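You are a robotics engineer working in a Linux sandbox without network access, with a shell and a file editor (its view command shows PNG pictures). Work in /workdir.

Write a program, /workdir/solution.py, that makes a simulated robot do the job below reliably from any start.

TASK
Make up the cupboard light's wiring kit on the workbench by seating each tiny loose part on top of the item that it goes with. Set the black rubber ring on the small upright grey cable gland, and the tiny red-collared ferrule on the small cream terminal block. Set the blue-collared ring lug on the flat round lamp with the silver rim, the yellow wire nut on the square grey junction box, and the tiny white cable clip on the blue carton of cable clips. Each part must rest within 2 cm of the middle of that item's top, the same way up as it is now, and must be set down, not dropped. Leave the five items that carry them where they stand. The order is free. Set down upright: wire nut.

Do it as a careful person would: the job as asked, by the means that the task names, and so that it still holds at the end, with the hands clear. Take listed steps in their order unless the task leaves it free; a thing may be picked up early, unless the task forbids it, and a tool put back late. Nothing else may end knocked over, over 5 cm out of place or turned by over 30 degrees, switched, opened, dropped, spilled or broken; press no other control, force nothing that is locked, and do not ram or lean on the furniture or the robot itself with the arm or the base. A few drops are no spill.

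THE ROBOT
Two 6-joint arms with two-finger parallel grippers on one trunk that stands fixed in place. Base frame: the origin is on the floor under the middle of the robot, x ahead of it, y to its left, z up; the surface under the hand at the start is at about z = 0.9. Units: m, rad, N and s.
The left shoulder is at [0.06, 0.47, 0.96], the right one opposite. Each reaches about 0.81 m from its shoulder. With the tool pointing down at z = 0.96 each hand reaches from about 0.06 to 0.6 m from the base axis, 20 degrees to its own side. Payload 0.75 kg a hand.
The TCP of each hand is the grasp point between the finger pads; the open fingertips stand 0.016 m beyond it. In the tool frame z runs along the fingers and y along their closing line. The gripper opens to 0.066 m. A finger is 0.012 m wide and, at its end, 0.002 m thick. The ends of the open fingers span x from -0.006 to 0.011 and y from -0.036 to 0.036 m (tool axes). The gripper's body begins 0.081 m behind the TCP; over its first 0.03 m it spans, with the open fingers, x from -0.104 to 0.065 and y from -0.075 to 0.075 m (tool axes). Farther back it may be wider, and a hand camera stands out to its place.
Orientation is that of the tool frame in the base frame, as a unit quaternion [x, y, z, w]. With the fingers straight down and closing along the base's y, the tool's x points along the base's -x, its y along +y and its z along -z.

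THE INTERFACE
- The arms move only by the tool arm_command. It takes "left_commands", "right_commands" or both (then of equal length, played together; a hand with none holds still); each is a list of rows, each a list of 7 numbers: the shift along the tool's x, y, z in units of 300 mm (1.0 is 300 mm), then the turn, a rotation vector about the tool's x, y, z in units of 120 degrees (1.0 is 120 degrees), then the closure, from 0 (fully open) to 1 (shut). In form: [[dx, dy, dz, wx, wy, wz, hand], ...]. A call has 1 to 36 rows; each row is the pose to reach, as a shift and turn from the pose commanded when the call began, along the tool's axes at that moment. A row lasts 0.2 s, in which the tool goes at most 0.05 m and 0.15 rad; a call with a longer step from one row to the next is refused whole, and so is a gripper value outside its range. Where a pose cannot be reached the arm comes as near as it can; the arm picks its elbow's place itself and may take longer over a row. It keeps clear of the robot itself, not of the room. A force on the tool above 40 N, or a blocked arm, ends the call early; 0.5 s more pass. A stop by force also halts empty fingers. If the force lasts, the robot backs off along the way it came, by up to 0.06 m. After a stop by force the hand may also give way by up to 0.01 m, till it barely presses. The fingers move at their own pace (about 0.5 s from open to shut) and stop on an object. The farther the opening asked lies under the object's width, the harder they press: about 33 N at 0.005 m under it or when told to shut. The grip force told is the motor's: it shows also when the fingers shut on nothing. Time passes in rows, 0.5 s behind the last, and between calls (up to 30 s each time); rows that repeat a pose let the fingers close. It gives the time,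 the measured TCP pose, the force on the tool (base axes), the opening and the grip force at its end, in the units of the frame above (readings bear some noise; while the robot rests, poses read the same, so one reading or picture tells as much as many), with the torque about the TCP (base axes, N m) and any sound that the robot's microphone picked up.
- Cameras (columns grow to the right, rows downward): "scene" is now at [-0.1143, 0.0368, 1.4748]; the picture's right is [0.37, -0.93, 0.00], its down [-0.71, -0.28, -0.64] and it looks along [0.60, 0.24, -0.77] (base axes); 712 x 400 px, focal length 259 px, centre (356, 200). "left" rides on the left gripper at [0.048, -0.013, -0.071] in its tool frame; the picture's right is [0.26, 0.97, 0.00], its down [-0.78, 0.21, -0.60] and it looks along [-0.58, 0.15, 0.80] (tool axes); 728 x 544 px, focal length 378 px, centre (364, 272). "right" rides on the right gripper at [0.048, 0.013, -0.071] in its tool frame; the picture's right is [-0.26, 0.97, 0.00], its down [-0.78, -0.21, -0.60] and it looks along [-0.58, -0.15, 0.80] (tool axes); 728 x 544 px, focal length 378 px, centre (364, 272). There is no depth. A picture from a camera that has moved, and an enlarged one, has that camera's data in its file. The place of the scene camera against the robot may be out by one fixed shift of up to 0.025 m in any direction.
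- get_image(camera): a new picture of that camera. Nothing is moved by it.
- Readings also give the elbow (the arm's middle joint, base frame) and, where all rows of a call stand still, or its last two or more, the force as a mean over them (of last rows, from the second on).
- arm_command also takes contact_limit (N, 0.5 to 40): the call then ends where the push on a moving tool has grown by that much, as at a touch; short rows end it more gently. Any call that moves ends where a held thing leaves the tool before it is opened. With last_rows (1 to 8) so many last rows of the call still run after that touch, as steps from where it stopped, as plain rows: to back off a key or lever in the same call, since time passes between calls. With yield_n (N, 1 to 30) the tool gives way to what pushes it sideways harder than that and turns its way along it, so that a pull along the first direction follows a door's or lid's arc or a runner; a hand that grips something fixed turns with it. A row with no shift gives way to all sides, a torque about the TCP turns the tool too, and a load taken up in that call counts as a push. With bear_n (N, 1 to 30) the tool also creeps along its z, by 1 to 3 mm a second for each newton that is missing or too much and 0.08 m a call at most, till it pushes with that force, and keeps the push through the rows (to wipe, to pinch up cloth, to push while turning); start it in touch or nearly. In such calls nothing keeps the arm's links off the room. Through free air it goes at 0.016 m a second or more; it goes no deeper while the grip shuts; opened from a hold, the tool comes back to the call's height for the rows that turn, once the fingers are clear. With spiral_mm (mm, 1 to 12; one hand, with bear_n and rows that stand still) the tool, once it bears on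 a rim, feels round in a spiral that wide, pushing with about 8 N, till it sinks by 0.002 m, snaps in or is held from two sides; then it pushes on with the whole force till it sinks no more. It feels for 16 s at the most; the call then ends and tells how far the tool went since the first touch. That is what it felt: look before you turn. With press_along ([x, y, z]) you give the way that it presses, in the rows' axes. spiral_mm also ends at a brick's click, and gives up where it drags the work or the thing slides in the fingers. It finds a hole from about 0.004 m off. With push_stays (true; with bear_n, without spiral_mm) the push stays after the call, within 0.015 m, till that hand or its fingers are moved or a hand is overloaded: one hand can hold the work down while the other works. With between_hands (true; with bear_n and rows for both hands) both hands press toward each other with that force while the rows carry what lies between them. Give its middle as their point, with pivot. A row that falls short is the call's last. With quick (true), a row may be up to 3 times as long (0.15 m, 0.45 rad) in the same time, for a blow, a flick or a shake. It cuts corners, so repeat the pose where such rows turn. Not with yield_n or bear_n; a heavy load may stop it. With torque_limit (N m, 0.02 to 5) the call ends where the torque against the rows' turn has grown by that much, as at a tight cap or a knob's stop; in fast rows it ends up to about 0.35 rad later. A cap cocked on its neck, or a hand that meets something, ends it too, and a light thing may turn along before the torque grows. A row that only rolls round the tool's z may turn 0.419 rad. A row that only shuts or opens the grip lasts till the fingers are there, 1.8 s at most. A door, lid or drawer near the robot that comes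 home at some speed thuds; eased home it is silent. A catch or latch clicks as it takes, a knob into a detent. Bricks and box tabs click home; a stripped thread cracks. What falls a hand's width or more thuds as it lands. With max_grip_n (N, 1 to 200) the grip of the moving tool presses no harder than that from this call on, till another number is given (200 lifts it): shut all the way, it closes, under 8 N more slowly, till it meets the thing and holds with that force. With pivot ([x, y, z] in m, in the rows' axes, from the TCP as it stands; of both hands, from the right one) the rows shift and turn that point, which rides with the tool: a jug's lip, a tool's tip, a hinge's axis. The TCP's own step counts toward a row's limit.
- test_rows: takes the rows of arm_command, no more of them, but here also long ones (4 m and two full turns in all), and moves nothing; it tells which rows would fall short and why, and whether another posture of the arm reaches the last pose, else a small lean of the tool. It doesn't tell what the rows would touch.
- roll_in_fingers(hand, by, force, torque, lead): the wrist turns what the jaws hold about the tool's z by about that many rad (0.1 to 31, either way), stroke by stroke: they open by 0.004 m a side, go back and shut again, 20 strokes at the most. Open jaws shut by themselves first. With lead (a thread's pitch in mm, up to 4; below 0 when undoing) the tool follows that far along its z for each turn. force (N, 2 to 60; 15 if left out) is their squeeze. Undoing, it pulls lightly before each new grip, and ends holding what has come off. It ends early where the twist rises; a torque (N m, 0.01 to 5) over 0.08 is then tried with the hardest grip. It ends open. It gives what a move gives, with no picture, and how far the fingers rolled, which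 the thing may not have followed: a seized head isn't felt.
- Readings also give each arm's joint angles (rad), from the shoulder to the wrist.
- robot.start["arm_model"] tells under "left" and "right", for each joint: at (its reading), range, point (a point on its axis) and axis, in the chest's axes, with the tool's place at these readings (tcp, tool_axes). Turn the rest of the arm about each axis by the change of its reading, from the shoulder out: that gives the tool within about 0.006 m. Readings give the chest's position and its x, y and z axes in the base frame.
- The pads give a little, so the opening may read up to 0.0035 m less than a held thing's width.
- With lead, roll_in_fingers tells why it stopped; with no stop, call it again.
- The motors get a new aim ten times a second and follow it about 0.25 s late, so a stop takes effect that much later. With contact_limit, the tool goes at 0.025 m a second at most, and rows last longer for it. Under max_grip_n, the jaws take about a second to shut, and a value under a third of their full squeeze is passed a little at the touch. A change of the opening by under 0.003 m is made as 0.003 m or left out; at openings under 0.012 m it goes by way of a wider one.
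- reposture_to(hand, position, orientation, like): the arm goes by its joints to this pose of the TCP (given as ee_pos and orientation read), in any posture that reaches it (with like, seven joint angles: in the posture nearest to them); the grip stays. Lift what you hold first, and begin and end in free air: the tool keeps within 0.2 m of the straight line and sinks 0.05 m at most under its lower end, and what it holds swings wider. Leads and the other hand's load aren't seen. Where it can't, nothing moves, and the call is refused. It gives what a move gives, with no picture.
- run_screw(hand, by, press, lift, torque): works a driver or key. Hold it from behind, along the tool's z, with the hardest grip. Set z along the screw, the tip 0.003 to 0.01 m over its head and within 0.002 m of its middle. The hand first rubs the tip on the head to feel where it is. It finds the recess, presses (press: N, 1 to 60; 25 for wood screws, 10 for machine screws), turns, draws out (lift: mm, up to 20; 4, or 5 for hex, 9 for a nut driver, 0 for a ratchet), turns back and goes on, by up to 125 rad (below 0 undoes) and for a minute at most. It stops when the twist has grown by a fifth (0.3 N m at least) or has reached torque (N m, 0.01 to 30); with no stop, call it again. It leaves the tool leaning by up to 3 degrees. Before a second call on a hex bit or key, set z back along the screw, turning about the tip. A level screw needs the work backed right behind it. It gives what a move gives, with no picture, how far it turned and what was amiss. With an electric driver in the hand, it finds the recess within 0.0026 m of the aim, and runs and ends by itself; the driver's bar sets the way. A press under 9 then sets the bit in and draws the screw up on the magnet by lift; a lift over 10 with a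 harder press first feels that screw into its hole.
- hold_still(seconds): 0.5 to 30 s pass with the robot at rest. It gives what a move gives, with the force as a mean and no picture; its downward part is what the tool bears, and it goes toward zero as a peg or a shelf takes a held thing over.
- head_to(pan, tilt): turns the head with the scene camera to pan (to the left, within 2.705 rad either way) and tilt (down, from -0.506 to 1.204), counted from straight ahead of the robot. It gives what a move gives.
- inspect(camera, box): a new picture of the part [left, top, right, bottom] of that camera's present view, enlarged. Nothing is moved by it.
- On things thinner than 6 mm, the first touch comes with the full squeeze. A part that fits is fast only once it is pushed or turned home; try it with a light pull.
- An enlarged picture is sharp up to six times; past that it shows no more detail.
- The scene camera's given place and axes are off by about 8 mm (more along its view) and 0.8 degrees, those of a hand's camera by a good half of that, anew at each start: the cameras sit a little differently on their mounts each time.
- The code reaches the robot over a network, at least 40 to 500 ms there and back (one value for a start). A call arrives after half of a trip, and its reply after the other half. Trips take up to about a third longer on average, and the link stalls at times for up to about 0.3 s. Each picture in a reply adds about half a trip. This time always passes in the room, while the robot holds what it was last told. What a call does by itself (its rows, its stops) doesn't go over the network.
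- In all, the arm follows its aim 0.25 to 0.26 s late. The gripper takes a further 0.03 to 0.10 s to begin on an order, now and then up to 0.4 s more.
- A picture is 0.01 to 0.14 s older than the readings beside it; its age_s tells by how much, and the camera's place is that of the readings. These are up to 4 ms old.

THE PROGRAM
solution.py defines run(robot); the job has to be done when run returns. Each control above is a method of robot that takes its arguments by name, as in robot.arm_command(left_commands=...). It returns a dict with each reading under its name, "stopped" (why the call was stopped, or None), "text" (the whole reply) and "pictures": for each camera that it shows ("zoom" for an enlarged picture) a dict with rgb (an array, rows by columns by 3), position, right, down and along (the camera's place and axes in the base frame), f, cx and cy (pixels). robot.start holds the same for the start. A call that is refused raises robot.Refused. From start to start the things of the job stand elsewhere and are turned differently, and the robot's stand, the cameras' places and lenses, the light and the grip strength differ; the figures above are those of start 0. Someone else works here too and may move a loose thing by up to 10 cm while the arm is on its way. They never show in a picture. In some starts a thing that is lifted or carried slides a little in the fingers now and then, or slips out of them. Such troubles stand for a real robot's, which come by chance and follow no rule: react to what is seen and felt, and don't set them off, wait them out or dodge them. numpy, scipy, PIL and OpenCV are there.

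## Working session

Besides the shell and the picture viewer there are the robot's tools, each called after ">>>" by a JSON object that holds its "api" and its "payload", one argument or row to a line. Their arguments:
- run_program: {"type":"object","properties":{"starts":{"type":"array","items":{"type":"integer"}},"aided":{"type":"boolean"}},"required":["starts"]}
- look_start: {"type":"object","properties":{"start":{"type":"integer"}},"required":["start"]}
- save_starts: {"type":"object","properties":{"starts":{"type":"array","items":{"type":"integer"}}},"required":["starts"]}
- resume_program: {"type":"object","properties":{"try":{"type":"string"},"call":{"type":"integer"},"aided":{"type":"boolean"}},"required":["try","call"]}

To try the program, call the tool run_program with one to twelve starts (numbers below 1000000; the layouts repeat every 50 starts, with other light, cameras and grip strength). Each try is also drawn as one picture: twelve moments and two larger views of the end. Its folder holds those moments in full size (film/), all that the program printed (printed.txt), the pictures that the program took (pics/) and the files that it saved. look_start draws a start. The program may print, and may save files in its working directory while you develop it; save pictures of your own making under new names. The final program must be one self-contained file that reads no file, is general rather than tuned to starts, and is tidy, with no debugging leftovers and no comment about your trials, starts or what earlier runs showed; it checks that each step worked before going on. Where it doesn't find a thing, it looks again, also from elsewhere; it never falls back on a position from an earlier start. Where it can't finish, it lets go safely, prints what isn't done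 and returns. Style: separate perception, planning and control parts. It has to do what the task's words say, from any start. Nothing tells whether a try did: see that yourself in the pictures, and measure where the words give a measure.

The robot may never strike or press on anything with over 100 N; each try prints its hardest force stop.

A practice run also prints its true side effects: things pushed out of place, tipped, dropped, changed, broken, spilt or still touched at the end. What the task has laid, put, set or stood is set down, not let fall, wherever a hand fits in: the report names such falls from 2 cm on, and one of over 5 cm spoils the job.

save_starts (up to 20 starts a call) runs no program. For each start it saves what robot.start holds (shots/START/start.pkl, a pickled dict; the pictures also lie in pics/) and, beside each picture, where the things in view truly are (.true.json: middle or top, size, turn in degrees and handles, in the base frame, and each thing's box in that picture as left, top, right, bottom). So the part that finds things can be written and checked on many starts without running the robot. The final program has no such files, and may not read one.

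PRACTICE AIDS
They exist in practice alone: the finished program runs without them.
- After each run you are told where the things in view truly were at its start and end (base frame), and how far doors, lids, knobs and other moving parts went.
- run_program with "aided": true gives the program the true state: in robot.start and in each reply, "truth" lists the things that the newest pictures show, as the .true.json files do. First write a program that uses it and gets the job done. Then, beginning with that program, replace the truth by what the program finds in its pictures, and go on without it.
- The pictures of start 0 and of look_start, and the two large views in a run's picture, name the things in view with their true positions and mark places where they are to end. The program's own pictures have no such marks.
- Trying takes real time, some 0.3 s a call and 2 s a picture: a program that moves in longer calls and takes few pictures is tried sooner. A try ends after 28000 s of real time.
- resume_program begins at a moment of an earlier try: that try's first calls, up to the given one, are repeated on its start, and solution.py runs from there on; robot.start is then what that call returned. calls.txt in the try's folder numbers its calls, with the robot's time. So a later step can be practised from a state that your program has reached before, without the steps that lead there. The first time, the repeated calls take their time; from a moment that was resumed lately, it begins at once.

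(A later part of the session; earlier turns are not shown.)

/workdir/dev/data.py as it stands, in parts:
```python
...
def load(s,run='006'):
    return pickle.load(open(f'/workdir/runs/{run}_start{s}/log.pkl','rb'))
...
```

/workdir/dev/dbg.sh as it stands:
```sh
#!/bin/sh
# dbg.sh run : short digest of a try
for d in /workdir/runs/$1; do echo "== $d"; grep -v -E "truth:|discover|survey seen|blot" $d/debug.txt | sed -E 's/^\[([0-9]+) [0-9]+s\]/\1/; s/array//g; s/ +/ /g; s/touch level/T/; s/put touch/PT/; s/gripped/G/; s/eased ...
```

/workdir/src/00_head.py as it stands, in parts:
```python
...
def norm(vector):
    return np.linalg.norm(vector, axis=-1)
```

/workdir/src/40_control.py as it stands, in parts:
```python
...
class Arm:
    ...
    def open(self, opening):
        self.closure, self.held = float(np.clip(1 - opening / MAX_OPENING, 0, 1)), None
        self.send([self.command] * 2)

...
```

>>> {"api": "run_program", "payload": {
  "starts": [1,3,4,7,10,9],
  "aided": true
}}

```text
start 1: the program ran to its end; ended at 299 s after 195 calls; force stops 0; side effects: none; picture: runs/010_start1/film.png
truly, at the start (base frame, m): wire nut middle [0.353, -0.036, 0.911], turned -71.0 degrees; surface junction box middle [0.478, -0.27, 0.92], turned 113.0 degrees; ring lug middle [0.343, -0.136, 0.903], turned -12.0 degrees; cupboard downlight middle [0.457, -0.028, 0.906], turned -100.0 degrees; three way terminal strip middle [0.368, 0.057, 0.907], turned 142.0 degrees; grommet middle [0.273, 0.03, 0.903], turned 29.0 degrees; cable gland middle [0.437, 0.144, 0.915], turned 173.0 degrees; six millimetre cable clip middle [0.293, 0.285, 0.904], turned 164.0 degrees; cable clip box middle [0.444, 0.37, 0.927], turned 79.0 degrees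; front panel dowel middle [0.584, 0.272, 0.931], slid to 0.0 (shut 0.0, open 0.01); hinge plate screw middle [0.637, -0.131, 0.928], turned to 0.0 degrees (shut 0.0, open 1080.0); hinge plate screw thread middle [0.637, -0.131, 0.923], slid to 0.0 (shut 0.0, open 0.009); middle panel dowel middle [0.664, 0.274, 0.931], slid to 0.0 (shut 0.0, open 0.01); misplaced screw middle [0.669, 0.079, 0.917], turned to 1080.0 degrees (shut 0.0, open 1080.0)
truly, at the end (base frame, m): wire nut middle [0.478, -0.272, 0.951], turned -100.0 degrees; surface junction box middle [0.478, -0.27, 0.92], turned 113.0 degrees; cupboard downlight middle [0.458, -0.027, 0.906], turned -100.0 degrees; three way terminal strip middle [0.369, 0.056, 0.907], turned 142.0 degrees; grommet middle [0.436, 0.143, 0.933], turned 61.0 degrees; cable gland middle [0.438, 0.144, 0.915], turned 173.0 degrees; six millimetre cable clip middle [0.442, 0.37, 0.959], turned -179.0 degrees; cable clip box middle [0.444, 0.37, 0.927], turned 79.0 degrees; moisture meter middle [0.377, 0.702, 0.913], turned -78.0 degrees; press-in hinge middle [0.364, -0.753, 0.912], turned -10.0 degrees; distance meter power button middle [0.343, 0.793, 0.931], slid to -0.0 (shut 0.0, open 0.002); measure button middle [0.373, 0.79, 0.931], slid to -0.0 (shut 0.0, open 0.002); distance meter middle [0.37, 0.79, 0.914], turned -96.0 degrees; glue block middle [0.59, -0.62, 0.915], turned -76.0 degrees; press-in hinge middle [0.334, -0.904, 0.912], turned 6.0 degrees; rubber mallet middle [0.345, 0.961, 0.927], turned -87.0 degrees
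truly, parts that move: front panel dowel slides from 0 (shut) to 10 (open) mm: 0 at the start, 0 to 0 on the way, 0 at the end; hinge plate screw turns from 0 (shut) to 1080 (open) degrees: 0 at the start, 0 to 0 on the way, 0 at the end; hinge plate screw thread slides from 0 (shut) to 9 (open) mm: 0 at the start, 0 to 0 on the way, 0 at the end; middle panel dowel slides from 0 (shut) to 10 (open) mm: 0 at the start, 0 to 0 on the way, 0 at the end; misplaced screw turns from 0 (shut) to 1080 (open) degrees: 1080 at the start, 1080 to 1080 on the way, 1080 at the end; measure button slides from 0 (shut) to 2 (open) mm: -0 at the start, -0 to -0 on the way, -0 at the end; distance meter power button slides from 0 (shut) to 2 (open) mm: -0 at the start, -0 to -0 on the way, -0 at the end; back runner screw turns from 0 (shut) to 1080 (open) degrees: 0 at the start, 0 to 0 on the way, 0 at the end

start 3: the program ran to its end; ended at 398 s after 199 calls; force stops 0; side effects: none; picture: runs/010_start3/film.png
truly, at the start (base frame, m): surface junction box middle [0.472, -0.214, 0.92], turned 99.0 degrees; ring lug middle [0.385, -0.02, 0.903], turned 120.0 degrees; cupboard downlight middle [0.367, -0.091, 0.906], turned 75.0 degrees; wire ferrule middle [0.463, 0.011, 0.903], turned -69.0 degrees; three way terminal strip middle [0.383, 0.049, 0.907], turned 127.0 degrees; grommet middle [0.311, 0.053, 0.903], turned 56.0 degrees; cable gland middle [0.361, 0.104, 0.915], turned -39.0 degrees; six millimetre cable clip middle [0.282, 0.213, 0.904], turned -134.0 degrees; cable clip box middle [0.402, 0.314, 0.927], turned 75.0 degrees; front panel dowel middle [0.584, 0.272, 0.931], slid to 0.0 (shut 0.0, open 0.01); hinge plate screw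 middle [0.637, -0.131, 0.928], turned to 0.0 degrees (shut 0.0, open 1080.0)
truly, at the end (base frame, m): wire nut middle [0.468, -0.212, 0.951], turned 110.0 degrees; surface junction box middle [0.472, -0.214, 0.92], turned 99.0 degrees; ring lug middle [0.369, -0.085, 0.915], turned 89.0 degrees; cupboard downlight middle [0.368, -0.089, 0.906], turned 75.0 degrees; three way terminal strip middle [0.383, 0.049, 0.907], turned 127.0 degrees; grommet middle [0.361, 0.105, 0.933], turned 72.0 degrees; cable gland middle [0.362, 0.103, 0.915], turned -39.0 degrees; six millimetre cable clip middle [0.401, 0.314, 0.959], turned -76.0 degrees; cable clip box middle [0.402, 0.314, 0.927], turned 75.0 degrees; moisture meter middle [0.377, 0.702, 0.913], turned -78.0 degrees; press-in hinge middle [0.364, -0.753, 0.912], turned -10.0 degrees; measure button middle [0.373, 0.79, 0.931], slid to -0.0 (shut 0.0, open 0.002); distance meter middle [0.37, 0.79, 0.914], turned -96.0 degrees; glue block middle [0.59, -0.62, 0.915], turned -76.0 degrees; press-in hinge middle [0.334, -0.904, 0.912], turned 6.0 degrees; rubber mallet middle [0.345, 0.961, 0.927], turned -87.0 degrees
truly, parts that move: front panel dowel slides from 0 (shut) to 10 (open) mm: 0 at the start, 0 to 0 on the way, 0 at the end; hinge plate screw turns from 0 (shut) to 1080 (open) degrees: 0 at the start, 0 to 0 on the way, 0 at the end; middle panel dowel slides from 0 (shut) to 10 (open) mm: 0 at the start, 0 to 0 on the way, 0 at the end; measure button slides from 0 (shut) to 2 (open) mm: -0 at the start, -0 to -0 on the way, -0 at the end; misplaced screw turns from 0 (shut) to 1080 (open) degrees: 1080 at the start, 1080 to 1080 on the way, 1080 at the end; cam lock turns from 0 (shut) to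 180 (open) degrees: 0 at the start, 0 to 0 on the way, 0 at the end; hinge plate screw thread slides from 0 (shut) to 9 (open) mm: 0 at the start, 0 to 0 on the way, 0 at the end
ferrule: the ferrule is not where it was

start 4: the program ran to its end; ended at 292 s after 181 calls; force stops 0; side effects: none; picture: runs/010_start4/film.png
truly, at the start (base frame, m): surface junction box middle [0.447, -0.254, 0.92], turned 12.0 degrees; ring lug middle [0.379, -0.12, 0.903], turned 43.0 degrees; cupboard downlight middle [0.487, -0.097, 0.906], turned -165.0 degrees; wire ferrule middle [0.302, 0.049, 0.903], turned 84.0 degrees; three way terminal strip middle [0.394, 0.064, 0.907], turned -5.0 degrees; grommet middle [0.398, 0.17, 0.903], turned -94.0 degrees; cable gland middle [0.448, 0.178, 0.915], turned -89.0 degrees; six millimetre cable clip middle [0.3, 0.135, 0.904], turned -108.0 degrees; cable clip box middle [0.456, 0.353, 0.927], turned -19.0 degrees; hinge plate screw middle [0.637, -0.132, 0.928], turned to 0.0 degrees (shut 0.0, open 1080.0); front panel dowel middle [0.584, 0.272, 0.931], slid to 0.0 (shut 0.0, open 0.01)
truly, at the end (base frame, m): wire nut middle [0.446, -0.252, 0.951], turned 89.0 degrees; surface junction box middle [0.448, -0.254, 0.92], turned 12.0 degrees; ring lug middle [0.491, -0.093, 0.915], turned 30.0 degrees; cupboard downlight middle [0.488, -0.097, 0.906], turned -165.0 degrees; three way terminal strip middle [0.394, 0.064, 0.907], turned -5.0 degrees; grommet middle [0.448, 0.178, 0.933], turned -94.0 degrees; cable gland middle [0.449, 0.177, 0.915], turned -89.0 degrees; six millimetre cable clip middle [0.457, 0.353, 0.959], turned -60.0 degrees; cable clip box middle [0.456, 0.353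, 0.927], turned -19.0 degrees; moisture meter power button middle [0.347, 0.695, 0.929], slid to -0.0 (shut 0.0, open 0.002); moisture meter middle [0.377, 0.701, 0.913], turned -78.0 degrees; press-in hinge middle [0.364, -0.753, 0.912], turned -10.0 degrees; distance meter power button middle [0.344, 0.793, 0.931], slid to -0.0 (shut 0.0, open 0.002); measure button middle [0.373, 0.79, 0.931], slid to -0.0 (shut 0.0, open 0.002); distance meter middle [0.37, 0.79, 0.914], turned -96.0 degrees; glue block middle [0.59, -0.62, 0.915], turned -76.0 degrees
truly, parts that move: hinge plate screw turns from 0 (shut) to 1080 (open) degrees: 0 at the start, 0 to 0 on the way, 0 at the end; front panel dowel slides from 0 (shut) to 10 (open) mm: 0 at the start, 0 to 0 on the way, 0 at the end; middle panel dowel slides from 0 (shut) to 10 (open) mm: 0 at the start, 0 to 0 on the way, 0 at the end; moisture meter power button slides from 0 (shut) to 2 (open) mm: -0 at the start, -0 to -0 on the way, -0 at the end; distance meter power button slides from 0 (shut) to 2 (open) mm: -0 at the start, -0 to -0 on the way, -0 at the end; measure button slides from 0 (shut) to 2 (open) mm: -0 at the start, -0 to -0 on the way, -0 at the end; misplaced screw turns from 0 (shut) to 1080 (open) degrees: 1080 at the start, 1080 to 1080 on the way, 1080 at the end; back runner screw turns from 0 (shut) to 1080 (open) degrees: 0 at the start, 0 to 0 on the way, 0 at the end

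start 7: the program ran to its end; ended at 295 s after 182 calls; force stops 0; side effects: none; picture: runs/010_start7/film.png
truly, at the start (base frame, m): wire nut middle [0.309, -0.2, 0.911], turned -16.0 degrees; surface junction box middle [0.427, -0.18, 0.92], turned -162.0 degrees; ring lug middle [0.337, -0.139, 0.903], turned 178.0 degrees; cupboard downlight middle [0.369, -0.034, 0.906], turned -69.0 degrees; wire ferrule middle [0.466, -0.059, 0.903], turned 19.0 degrees; three way terminal strip middle [0.395, 0.065, 0.907], turned -152.0 degrees; grommet middle [0.314, 0.175, 0.903], turned -161.0 degrees; cable gland middle [0.48, 0.07, 0.915], turned 168.0 degrees; six millimetre cable clip middle [0.272, 0.215, 0.904], turned -166.0 degrees; cable clip box middle [0.438, 0.248, 0.927], turned -89.0 degrees; front panel dowel middle [0.584, 0.272, 0.931], slid to 0.0 (shut 0.0, open 0.01); hinge plate screw middle [0.637, -0.132, 0.928], turned to 0.0 degrees (shut 0.0, open 1080.0); misplaced screw middle [0.669, 0.079, 0.917], turned to 1080.0 degrees (shut 0.0, open 1080.0)
truly, at the end (base frame, m): wire nut middle [0.425, -0.18, 0.951], turned -32.0 degrees; surface junction box middle [0.428, -0.179, 0.92], turned -162.0 degrees; cupboard downlight middle [0.37, -0.032, 0.906], turned -69.0 degrees; three way terminal strip middle [0.396, 0.065, 0.907], turned -152.0 degrees; cable gland middle [0.482, 0.069, 0.915], turned 168.0 degrees; six millimetre cable clip middle [0.436, 0.25, 0.959], turned -164.0 degrees; cable clip box middle [0.438, 0.248, 0.927], turned -89.0 degrees; moisture meter middle [0.377, 0.701, 0.913], turned -78.0 degrees; press-in hinge middle [0.364, -0.753, 0.912], turned -10.0 degrees; distance meter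 middle [0.37, 0.79, 0.914], turned -96.0 degrees; glue block middle [0.59, -0.62, 0.915], turned -76.0 degrees; press-in hinge middle [0.334, -0.904, 0.912], turned 6.0 degrees; rubber mallet middle [0.345, 0.961, 0.927], turned -87.0 degrees; plinth strip middle [0.6, -0.42, 0.908], turned -88.0 degrees; oak worktop offcut middle [0.64, 0.49, 0.914], turned -88.0 degrees
truly, parts that move: front panel dowel slides from 0 (shut) to 10 (open) mm: 0 at the start, 0 to 0 on the way, 0 at the end; hinge plate screw turns from 0 (shut) to 1080 (open) degrees: 0 at the start, 0 to 0 on the way, 0 at the end; misplaced screw turns from 0 (shut) to 1080 (open) degrees: 1080 at the start, 1080 to 1080 on the way, 1080 at the end; middle panel dowel slides from 0 (shut) to 10 (open) mm: 0 at the start, 0 to 0 on the way, 0 at the end; cam lock turns from 0 (shut) to 180 (open) degrees: 0 at the start, 0 to 0 on the way, 0 at the end; back runner screw turns from 0 (shut) to 1080 (open) degrees: 0 at the start, 0 to 0 on the way, 0 at the end; front runner screw turns from 0 (shut) to 1080 (open) degrees: 0 at the start, 0 to 0 on the way, 0 at the end; hinge plate screw thread slides from 0 (shut) to 9 (open) mm: 0 at the start, 0 to 0 on the way, 0 at the end

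start 10: the program ran to its end; ended at 396 s after 211 calls; force stops 0; side effects: none; picture: runs/010_start10/film.png
truly, at the start (base frame, m): wire nut middle [0.4, -0.352, 0.911], turned 157.0 degrees; surface junction box middle [0.425, -0.28, 0.92], turned 170.0 degrees; ring lug middle [0.428, -0.188, 0.903], turned 131.0 degrees; cupboard downlight middle [0.445, -0.111, 0.906], turned 177.0 degrees; wire ferrule middle [0.371, -0.098, 0.903], turned 179.0 degrees; three way terminal strip middle [0.564, 0.081, 0.907], turned 102.0 degrees; grommet middle [0.487, 0.167, 0.903], turned 44.0 degrees; cable gland middle [0.52, 0.033, 0.915], turned -173.0 degrees; six millimetre cable clip middle [0.441, 0.189, 0.904], turned -135.0 degrees; cable clip box middle [0.495, 0.284, 0.927], turned -52.0 degrees; front panel dowel middle [0.634, 0.222, 0.931], slid to 0.0 (shut 0.0, open 0.01)
truly, at the end (base frame, m): wire nut middle [0.424, -0.28, 0.951], turned 142.0 degrees; surface junction box middle [0.426, -0.279, 0.92], turned 170.0 degrees; ring lug middle [0.442, -0.108, 0.915], turned 150.0 degrees; cupboard downlight middle [0.445, -0.111, 0.906], turned 177.0 degrees; three way terminal strip middle [0.564, 0.081, 0.907], turned 102.0 degrees; grommet middle [0.522, 0.032, 0.933], turned -3.0 degrees; cable gland middle [0.522, 0.031, 0.915], turned -175.0 degrees; six millimetre cable clip middle [0.495, 0.288, 0.959], turned -165.0 degrees; cable clip box middle [0.495, 0.284, 0.927], turned -52.0 degrees; moisture meter power button middle [0.396, 0.645, 0.929], slid to -0.0 (shut 0.0, open 0.002); moisture meter middle [0.427, 0.652, 0.913], turned -78.0 degrees; distance meter power button middle [0.393, 0.743, 0.931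], slid to -0.0 (shut 0.0, open 0.002); measure button middle [0.423, 0.74, 0.931], slid to -0.0 (shut 0.0, open 0.002); distance meter middle [0.42, 0.74, 0.914], turned -96.0 degrees; press-in hinge middle [0.414, -0.803, 0.912], turned -10.0 degrees; rubber mallet middle [0.395, 0.911, 0.927], turned -87.0 degrees
truly, parts that move: front panel dowel slides from 0 (shut) to 10 (open) mm: 0 at the start, 0 to 0 on the way, 0 at the end; middle panel dowel slides from 0 (shut) to 10 (open) mm: 0 at the start, 0 to 0 on the way, 0 at the end; hinge plate screw turns from 0 (shut) to 1080 (open) degrees: 0 at the start, 0 to 0 on the way, 0 at the end; moisture meter power button slides from 0 (shut) to 2 (open) mm: -0 at the start, -0 to -0 on the way, -0 at the end; distance meter power button slides from 0 (shut) to 2 (open) mm: -0 at the start, -0 to -0 on the way, -0 at the end; measure button slides from 0 (shut) to 2 (open) mm: -0 at the start, -0 to -0 on the way, -0 at the end; misplaced screw turns from 0 (shut) to 1080 (open) degrees: 1080 at the start, 1080 to 1080 on the way, 1080 at the end; cam lock turns from 0 (shut) to 180 (open) degrees: 0 at the start, 0 to 0 on the way, 0 at the end

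start 9: the program ran to its end; ended at 295 s after 190 calls; force stops 0; side effects: none; picture: runs/010_start9/film.png
truly, at the start (base frame, m): wire nut middle [0.322, -0.218, 0.911], turned 90.0 degrees; surface junction box middle [0.478, -0.298, 0.92], turned 13.0 degrees; ring lug middle [0.362, 0.01, 0.903], turned -6.0 degrees; cupboard downlight middle [0.488, -0.086, 0.906], turned 92.0 degrees; wire ferrule middle [0.339, 0.112, 0.903], turned 89.0 degrees; three way terminal strip middle [0.492, 0.092, 0.907], turned -98.0 degrees; grommet middle [0.274, 0.109, 0.903], turned -173.0 degrees; cable gland middle [0.438, 0.04, 0.915], turned -81.0 degrees; six millimetre cable clip middle [0.363, 0.172, 0.904], turned -92.0 degrees; cable clip box middle [0.415, 0.329, 0.927], turned -32.0 degrees; front panel dowel middle [0.584, 0.272, 0.931], slid to 0.0 (shut 0.0, open 0.01); hinge plate screw middle [0.637, -0.132, 0.928], turned to 0.0 degrees (shut 0.0, open 1080.0); middle panel dowel middle [0.664, 0.274, 0.931], slid to 0.0 (shut 0.0, open 0.01); misplaced screw middle [0.669, 0.079, 0.917], turned to 1080.0 degrees (shut 0.0, open 1080.0)
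truly, at the end (base frame, m): wire nut middle [0.477, -0.298, 0.951], turned 75.0 degrees; surface junction box middle [0.479, -0.298, 0.92], turned 13.0 degrees; ring lug middle [0.494, -0.082, 0.915], turned 31.0 degrees; cupboard downlight middle [0.49, -0.085, 0.906], turned 92.0 degrees; three way terminal strip middle [0.493, 0.092, 0.907], turned -98.0 degrees; grommet middle [0.44, 0.039, 0.933], turned -156.0 degrees; cable gland middle [0.439, 0.039, 0.915], turned -81.0 degrees; six millimetre cable clip middle [0.415, 0.329, 0.959], turned -59.0 degrees; cable clip box middle [0.415, 0.329, 0.927], turned -32.0 degrees; moisture meter power button middle [0.347, 0.695, 0.929], slid to -0.0 (shut 0.0, open 0.002); moisture meter middle [0.377, 0.701, 0.913], turned -78.0 degrees; press-in hinge middle [0.364, -0.753, 0.912], turned -10.0 degrees; distance meter power button middle [0.344, 0.793, 0.931], slid to -0.0 (shut 0.0, open 0.002); measure button middle [0.373, 0.79, 0.931], slid to -0.0 (shut 0.0, open 0.002); distance meter middle [0.37, 0.79, 0.914], turned -96.0 degrees; glue block middle [0.59, -0.62, 0.915], turned -76.0 degrees
truly, parts that move: front panel dowel slides from 0 (shut) to 10 (open) mm: 0 at the start, 0 to 0 on the way, 0 at the end; hinge plate screw turns from 0 (shut) to 1080 (open) degrees: 0 at the start, 0 to 0 on the way, 0 at the end; middle panel dowel slides from 0 (shut) to 10 (open) mm: 0 at the start, 0 to 0 on the way, 0 at the end; misplaced screw turns from 0 (shut) to 1080 (open) degrees: 1080 at the start, 1080 to 1080 on the way, 1080 at the end; moisture meter power button slides from 0 (shut) to 2 (open) mm: -0 at the start, -0 to -0 on the way, -0 at the end; distance meter power button slides from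 0 (shut) to 2 (open) mm: -0 at the start, -0 to -0 on the way, -0 at the end; measure button slides from 0 (shut) to 2 (open) mm: -0 at the start, -0 to -0 on the way, -0 at the end; hinge plate screw thread slides from 0 (shut) to 9 (open) mm: 0 at the start, 0 to 0 on the way, 0 at the end
```

```bash
cd /workdir && sh dev/dbg.sh '010_start*'
```

```text
== /workdir/runs/010_start1
11 PART ferrule 0.15 [('left', 10, ([1. , 0.4])), ('left', 10, ([1.4, 0.2]))]|20 mount 51.50 [-3.2 5.2 4.4]|29 T 0.56|30 miss [-0.4 -0.7 -0.1]|31 G 6.30|41 PT 0.05 [ 1. -2.5]|47 E 1.93 [-0.1 -0.6]
50 PART rubber ring 0.00 [('left', 0, ([ 1.3, -0.1])), ('left', 0, ([ 1.2, -0. ]))]|59 T 0.17|60 miss [-0.5 0.7 -0.1]|61 G 19.90|71 PT -0.21 [ 0.4 -2.1]|73 E 1.04 [-0.8 -1.3]
76 PART ring lug 0.31 [('right', 18, ([1.7, 1.4])), ('right', 18, ([1. , 0.1]))]|87 mount 48.50 [-1.6 1.2 3. ]|96 T 2.24|97 miss [-2.4 0.2 -0.2]|102 T 0.37|103 miss [ 0.6 -0.1 -0.3]|104 G 6.30|114 PT -0.73 [1.8 1.3]|118 E 0.92 [1.6 0.6]
121 PART wire nut 0.00 [('right', 0, ([ 1.1, -0.1])), ('right', 0, ([ 1.4, -0.1]))]|131 T -1.19|132 miss [-0.2 -1.6 0. ]|137 T -0.24|138 miss [-1.2 1.9 0. ]|143 T -0.01|144 miss [ 1. -0. -0.1]|145 G 12.00|154 PT -0.59 [ 0.9 -1.2]|158 E 0.12 [ 0.1 -1.6]
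161 PART cable clip 0.01 [('left', 0, ([2.2, 0.5])), ('left', 0, ([1.7, 0.3]))]|172 T -0.37|173 miss [-0.7 -0.4 0. ]|174 G 6.80|183 PT -0.47 [ 0.5 -1.2]|186 E 0.27 [-0.5 -0.9]
195 end cpu 19.57|
== /workdir/runs/010_start10
11 RELAY ferrule 1.30 [('right', 0, ([1.3, 0.9])), ('right', 0, ([ 1.1, -0.9]))]|20 mount 49.33 [-3.4 -2.7 1.7]|29 T -0.92|30 miss [0.6 0.7 0. ]|31 G 6.10|40 PT -0.17 [-0.9 0.2]|44 E 1.03 [-1.5 -1. ]
47 PART ferrule 0.70 [('left', 32, ([ 1.3, -0.5])), ('left', 32, ([ 1. , -0.6]))]|58 mount 55.00 [ 1.3 4.3 -3. ]|67 T 0.70|68 miss [-0.6 0.6 -0.3]|69 G 6.10|80 PT -0.15 [ 0.9 -2.3]|85 E 1.89 [ 0. -1.2]
88 PART rubber ring 0.74 [('left', 32, ([1.6, 1.1])), ('left', 32, ([ 1.1, -0.1]))]|98 T 0.10|99 miss [ 1.4 -0. -0.2]|100 G 20.10|109 PT -0.03 [ 1.6 -1.9]|116 E 2.32 [ 0.4 -1. ]
119 PART ring lug 0.35 [('right', -18, ([ 1.5, -1.4])), ('right', -18, ([ 1.1, -1.7]))]|130 T 0.39|131 miss [-0.5 0.1 -0.2]|132 G 6.10|142 PT -0.15 [ 1.6 -0.1]|146 E 1.04 [ 1. -0.3]
149 PART wire nut 0.11 [('right', 10, ([ 2. , -1.1])), ('right', 10, ([ 1.8, -0.6]))]|158 T 0.12|159 miss [ 0.6 0.6 -0.1]|160 G 11.80|169 PT 0.80 [1.6 0.2]|172 E 2.02 [ 1.1 -0.2]
175 PART cable clip 0.07 [('left', 0, ([1.4, 1.4])), ('left', 0, ([1.2, 0.6]))]|186 T -0.12|187 miss [ 0.1 -0.5 0. ]|188 G 7.20|199 PT -0.34 [0.5 2.6]|202 E 0.46 [-0.3 2.8]
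211 end cpu 33.12|
== /workdir/runs/010_start3
11 PART ferrule 0.43 [('left', 25, ([ 1. , -0.5])), ('left', 25, ([ 1.5, -0.2]))]|20 mount 49.67 [-2.2 -1.9 8.5]
24 TROUBLE ferrule the ferrule is not where it was
32 PART ferrule 0.11 [('left', 0, ([ 1. , -0.3])), ('left', 0, ([ 1. , -0.1]))]|42 T 2.05|43 miss [-0.7 -2.1 -0.2]|49 T -1.01|50 miss [0.8 0.3 0.4]|51 G 6.10|60 PT -0.56 [0.9 0. ]|63 E 0.37 [0.7 0.6]
66 PART rubber ring 0.00 [('left', 0, ([ 1.3, -0.2])), ('left', 0, ([ 1.3, -0.1]))]|75 T -0.45|76 miss [ 0.1 -0.1 0.2]|77 G 20.80|86 PT -0.03 [ 0.6 -0.2]|89 E 0.68 [ 0.7 -0.1]
92 PART ring lug 0.58 [('right', 10, ([ 0.9, -1.3])), ('right', 10, ([ 1.4, -0.8]))]|103 mount 57.50 [-1.4 4.1 -4.2]|117 T 1.61|118 miss [-1. 0.4 -0.5]|119 G 6.10|128 PT 3.20 [1.8 2. ]|130 E 4.01 [2. 2.4]
133 PART wire nut 0.00 [('right', 0, ([1.8, 0. ])), ('right', 0, ([1.2, 0.1]))]|142 T 0.60|143 miss [-0.1 0.6 -0.2]|144 G 12.20|156 PT -0.38 [-0.4 0.8]|161 E 0.59 [-1.7 -0.1]
164 PART cable clip 0.05 [('left', 0, ([ 2. , -1.1])), ('left', 0, ([ 1.8, -0.8]))]|176 T 0.29|177 miss [ 1.3 1.3 -0.1]|178 G 7.40|187 PT -0.32 [0.8 0.3]|190 E 0.42 [-0.3 0.8]
199 end cpu 22.86|
== /workdir/runs/010_start4
11 PART ferrule 0.06 [('left', 0, ([ 1.4, -0.6])), ('left', 0, ([1.2, 0.6]))]|20 mount 48.33 [-0.1 -4.4 0.8]|30 T -0.73|31 miss [ 0.1 -0.8 -0. ]|32 G 6.20|41 PT 0.19 [ 0.2 -1.2]|46 E 2.61 [-0.7 0.1]
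49 PART rubber ring 0.02 [('left', 0, ([1.5, 0.7])), ('left', 0, ([1.2, 0.7]))]|58 T 0.55|59 miss [-0.1 -0.4 -0.3]|60 G 20.50|69 PT 0.24 [ 1.4 -1.1]|73 E 1.39 [ 0.5 -0.3]
76 PART ring lug 0.20 [('right', 18, ([1.7, 0.1])), ('right', 18, ([1.1, 0.2]))]|87 mount 60.00 [-1. 3.3 -4. ]|97 T 1.27|98 miss [-0.8 1.4 -0.1]|99 G 6.20|110 PT 0.47 [-0.1 1.2]|114 E 1.57 [0.2 1.4]
117 PART wire nut 0.06 [('right', 0, ([1.8, 0.9])), ('right', 0, ([1.5, 0.8]))]|127 T -1.02|128 miss [ 1.3 -0.4 0.2]|129 G 12.00|138 PT -0.69 [-0.1 0.5]|143 E 1.16 [-0.8 -0. ]
146 PART cable clip 0.03 [('left', 0, ([ 1.7, -0.9])), ('left', 0, ([ 1.6, -0.7]))]|157 T -0.73|158 miss [-0.1 -0.1 0.3]|159 G 6.90|168 PT 0.41 [ 0.3 -0. ]|172 E 1.63 [-0.6 0.4]
181 end cpu 18.41|
== /workdir/runs/010_start7
11 PART ferrule 0.79 [('right', 25, ([1.2, 0.6])), ('right', 25, ([0.8, 0.2]))]|20 mount 56.83 [-1. -0.7 -2. ]|29 T 0.25|30 miss [ 0.7 -0.4 -0.1]|31 G 5.90|41 PT 1.31 [0.2 0.9]|44 E 3.90 [0.4 1.1]
47 PART rubber ring 0.21 [('left', 18, ([2. , 0.1])), ('left', 18, ([ 1.1, -0. ]))]|58 mount 62.17 [ 1.3 1.6 -7.2]|67 T 0.12|68 miss [ 1.4 0.3 -0.2]|69 G 20.50|80 PT 0.11 [ 2.6 -0.6]|82 E 1.90 [ 2.7 -0.5]
85 PART ring lug 0.11 [('right', 10, ([1.7, 1.1])), ('right', 10, ([1.2, 0.8]))]|96 T 0.01|97 miss [ 0.7 1.1 -0.1]|98 G 6.30|111 PT -0.03 [ 1.6 -0. ]|116 E 0.93 [ 0.5 -1.6]
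119 PART wire nut 0.00 [('right', 0, ([ 1.9, -0.2])), ('right', 0, ([ 1.4, -0.1]))]|128 T -0.41|129 miss [ 0.3 -1.1 0.1]|130 G 11.90|139 PT -0.10 [-0.5 0.7]|143 E 0.58 [-1.5 -0.2]
146 PART cable clip 0.05 [('left', 0, ([2. , 1.1])), ('left', 0, ([1.4, 0.7]))]|158 T 0.10|159 miss [-0.8 -0.1 -0.1]|160 G 7.60|169 PT -0.54 [0. 0.4]|173 E 0.28 [-1. 1.4]
182 end cpu 18.83|
== /workdir/runs/010_start9
11 PART ferrule 0.28 [('left', 18, ([ 1.7, -0.9])), ('left', 18, ([ 1.1, -0.7]))]|20 mount 61.33 [ 3.9 3.3 -5.8]|29 T 0.92|30 miss [-0.9 0.4 -0.2]|31 G 6.20|44 PT -0.71 [ 0.9 -1.5]|49 E 0.02 [-0.7 0.3]
52 PART rubber ring 0.20 [('left', 18, ([ 2., -0.])), ('left', 18, ([1.1, 0.1]))]|61 T 0.38|62 miss [ 0.3 0.1 -0.4]|63 G 20.00|72 PT 0.48 [ 2.4 -1.9]|77 E 1.68 [ 1.6 -1.2]
80 PART ring lug 0.34 [('right', 18, ([1. , 1.2])), ('right', 18, ([1.1, 0.2]))]|91 mount 52.67 [ 0.5 2.7 -3.9]|101 T 1.95|102 miss [-1.2 2.2 -0.1]|107 T -0.15|108 miss [ 0.6 -0.8 -0. ]|109 G 6.50|119 PT 0.15 [1. 0.5]|124 E 0.85 [1.1 0.4]
127 PART wire nut 0.00 [('right', 0, ([1.9, 0. ])), ('right', 0, ([ 1.4, -0.1]))]|136 T -0.42|137 miss [ 0.6 -0.2 0. ]|138 G 12.20|148 PT -0.59 [0.3 0.1]|152 E 0.19 [-0.9 -0.4]
155 PART cable clip 0.03 [('left', 0, ([ 1.6, -0.8])), ('left', 0, ([ 1.7, -0.6]))]|166 T -0.44|167 miss [-0.3 -1.1 0.2]|168 G 7.30|177 PT -0.83 [ 1.2 -0.2]|181 E 0.10 [-0.4 0.1]
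190 end cpu 20.21|
```

```bash
cd /workdir && cat > dev/verdict.py <<'EOF'
import sys, glob, pickle, numpy as np
PAIRS=dict(ferrule='block',ring='gland',lug='lamp',nut='box',clip='carton')
for d in sorted(glob.glob('/workdir/runs/'+sys.argv[1])):
    L=pickle.load(open(d+'/log.pkl','rb'))
    last={}; first={}; when={}
    for e in L['log']:
        for n,t in e.get('r',{}).get('truth',{}).items():
            last[n]=t; first.setdefault(n,t); when[n]=e['call']
    out=[]
    for p,c in PAIRS.items():
        if p in last and c in last:
            a,b=np.array(last[p]['centre']),np.array(last[c]['centre'])
            mv=np.linalg.norm(b-np.array(first[c]['centre']))*1000
            out.append('%s %.0f dz%.0f t%.0f mv%.0f'%(p,np.linalg.norm((a-b)[:2])*1000,(a-b)[2]*1000,last[p]['tilt'],mv))
        else: out.append(p+' ?')
    print(d.split('/')[-1],' | '.join(out))
EOF
python dev/verdict.py '010_*'; ls runs/010_start7 runs/010_start7/pics | head -60; grep -h "truth:" runs/010_start7/debug.txt
```

```text
010_start1 ferrule 2 dz10 t0 mv1 | ring 2 dz18 t0 mv1 | lug 6 dz9 t0 mv1 | nut 2 dz31 t0 mv0 | clip 2 dz32 t0 mv0
010_start10 ferrule 2 dz10 t0 mv0 | ring 1 dz18 t0 mv3 | lug 4 dz9 t0 mv0 | nut 2 dz31 t0 mv1 | clip 4 dz32 t0 mv0
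010_start3 ferrule 1 dz10 t0 mv0 | ring 2 dz18 t0 mv1 | lug 4 dz9 t0 mv2 | nut 4 dz31 t0 mv0 | clip 1 dz32 t0 mv0
010_start4 ferrule 1 dz10 t0 mv0 | ring 1 dz18 t0 mv1 | lug 5 dz9 t0 mv1 | nut 3 dz31 t0 mv1 | clip 1 dz32 t0 mv0
010_start7 ferrule 2 dz10 t0 mv1 | ring 2 dz18 t0 mv2 | lug 8 dz9 t0 mv2 | nut 3 dz31 t0 mv1 | clip 3 dz32 t0 mv0
010_start9 ferrule 2 dz10 t0 mv1 | ring 1 dz18 t0 mv1 | lug 5 dz9 t0 mv2 | nut 2 dz31 t0 mv1 | clip 0 dz32 t0 mv0
runs/010_start7:
calls.txt
debug.txt
film
film.png
log.pkl
pics
printed.txt
solution.py

runs/010_start7/pics:
000_left.json
000_left.png
000_right.json
000_right.png
000_scene.json
000_scene.png
010_scene.json
010_scene.png
011_zoom.json
011_zoom.png
012_zoom.json
012_zoom.png
013_zoom.json
013_zoom.png
017_right.json
017_right.png
021_right.json
021_right.png
026_right.json
026_right.png
030_right.json
030_right.png
032_right.json
032_right.png
038_right.json
038_right.png
041_right.json
041_right.png
045_right.json
045_right.png
053_right.json
053_right.png
059_right.json
059_right.png
066_left.json
066_left.png
069_left.json
069_left.png
074_left.json
074_left.png
078_left.json
078_left.png
080_left.json
080_left.png
086_left.json
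086_left.png
088_left.json
088_left.png
092_left.json
[33 62s]     truth: ferrule 0.465 -0.059 0.921 19 0
[34 65s]     truth: ferrule 0.392 0.061 0.955 46 1
[36 67s]     truth: ferrule 0.394 0.064 0.934 46 1
[37 69s]     truth: ferrule 0.397 0.064 0.92 46 1
[38 70s]     truth: ferrule 0.394 0.065 0.922 45 1
[39 72s]     truth: ferrule 0.395 0.067 0.917 45 0
[44 76s]     truth: ferrule 0.396 0.067 0.921 45 0
[45 78s]     truth: ferrule 0.396 0.067 0.917 45 0
[71 132s]     truth: ring 0.315 0.176 0.919 -160 0
[72 136s]     truth: ring 0.484 0.069 0.976 -161 0
[74 138s]     truth: ring 0.48 0.069 0.954 -160 1
[75 139s]     truth: ring 0.481 0.07 0.937 -161 1
[76 141s]     truth: ring 0.482 0.067 0.941 -161 0
[77 142s]     truth: ring 0.481 0.068 0.943 -161 0
[78 144s]     truth: ring 0.483 0.069 0.933 -160 0
[83 149s]     truth: ring 0.484 0.069 0.933 -160 0
[100 180s]     truth: lug 0.336 -0.139 0.919 178 1
[101 183s]     truth: lug 0.373 -0.032 0.955 -164 0
[103 185s]     truth: lug 0.364 -0.036 0.936 -164 1
[104 187s]     truth: lug 0.363 -0.035 0.919 -164 0
[105 188s]     truth: lug 0.366 -0.035 0.927 -165 1
[106 190s]     truth: lug 0.363 -0.037 0.919 -164 0
[107 191s]     truth: lug 0.365 -0.034 0.924 -164 0
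[108 192s]     truth: lug 0.364 -0.037 0.921 -165 0
[109 194s]     truth: lug 0.365 -0.037 0.915 -165 0
[132 223s]     truth: nut 0.308 -0.2 0.927 -17 0
[133 226s]     truth: nut 0.439 -0.168 0.99 -32 0
[135 228s]     truth: nut 0.426 -0.181 0.974 -32 0
[136 230s]     truth: nut 0.425 -0.18 0.957 -32 0
[137 231s]     truth: nut 0.425 -0.18 0.951 -32 0
[162 270s]     truth: clip 0.273 0.215 0.92 -166 0
[163 273s]     truth: clip 0.454 0.253 1 -164 1
[165 275s]     truth: clip 0.437 0.248 0.979 -164 1
[166 277s]     truth: clip 0.437 0.247 0.966 -164 0
[167 279s]     truth: clip 0.437 0.249 0.958 -164 0
```

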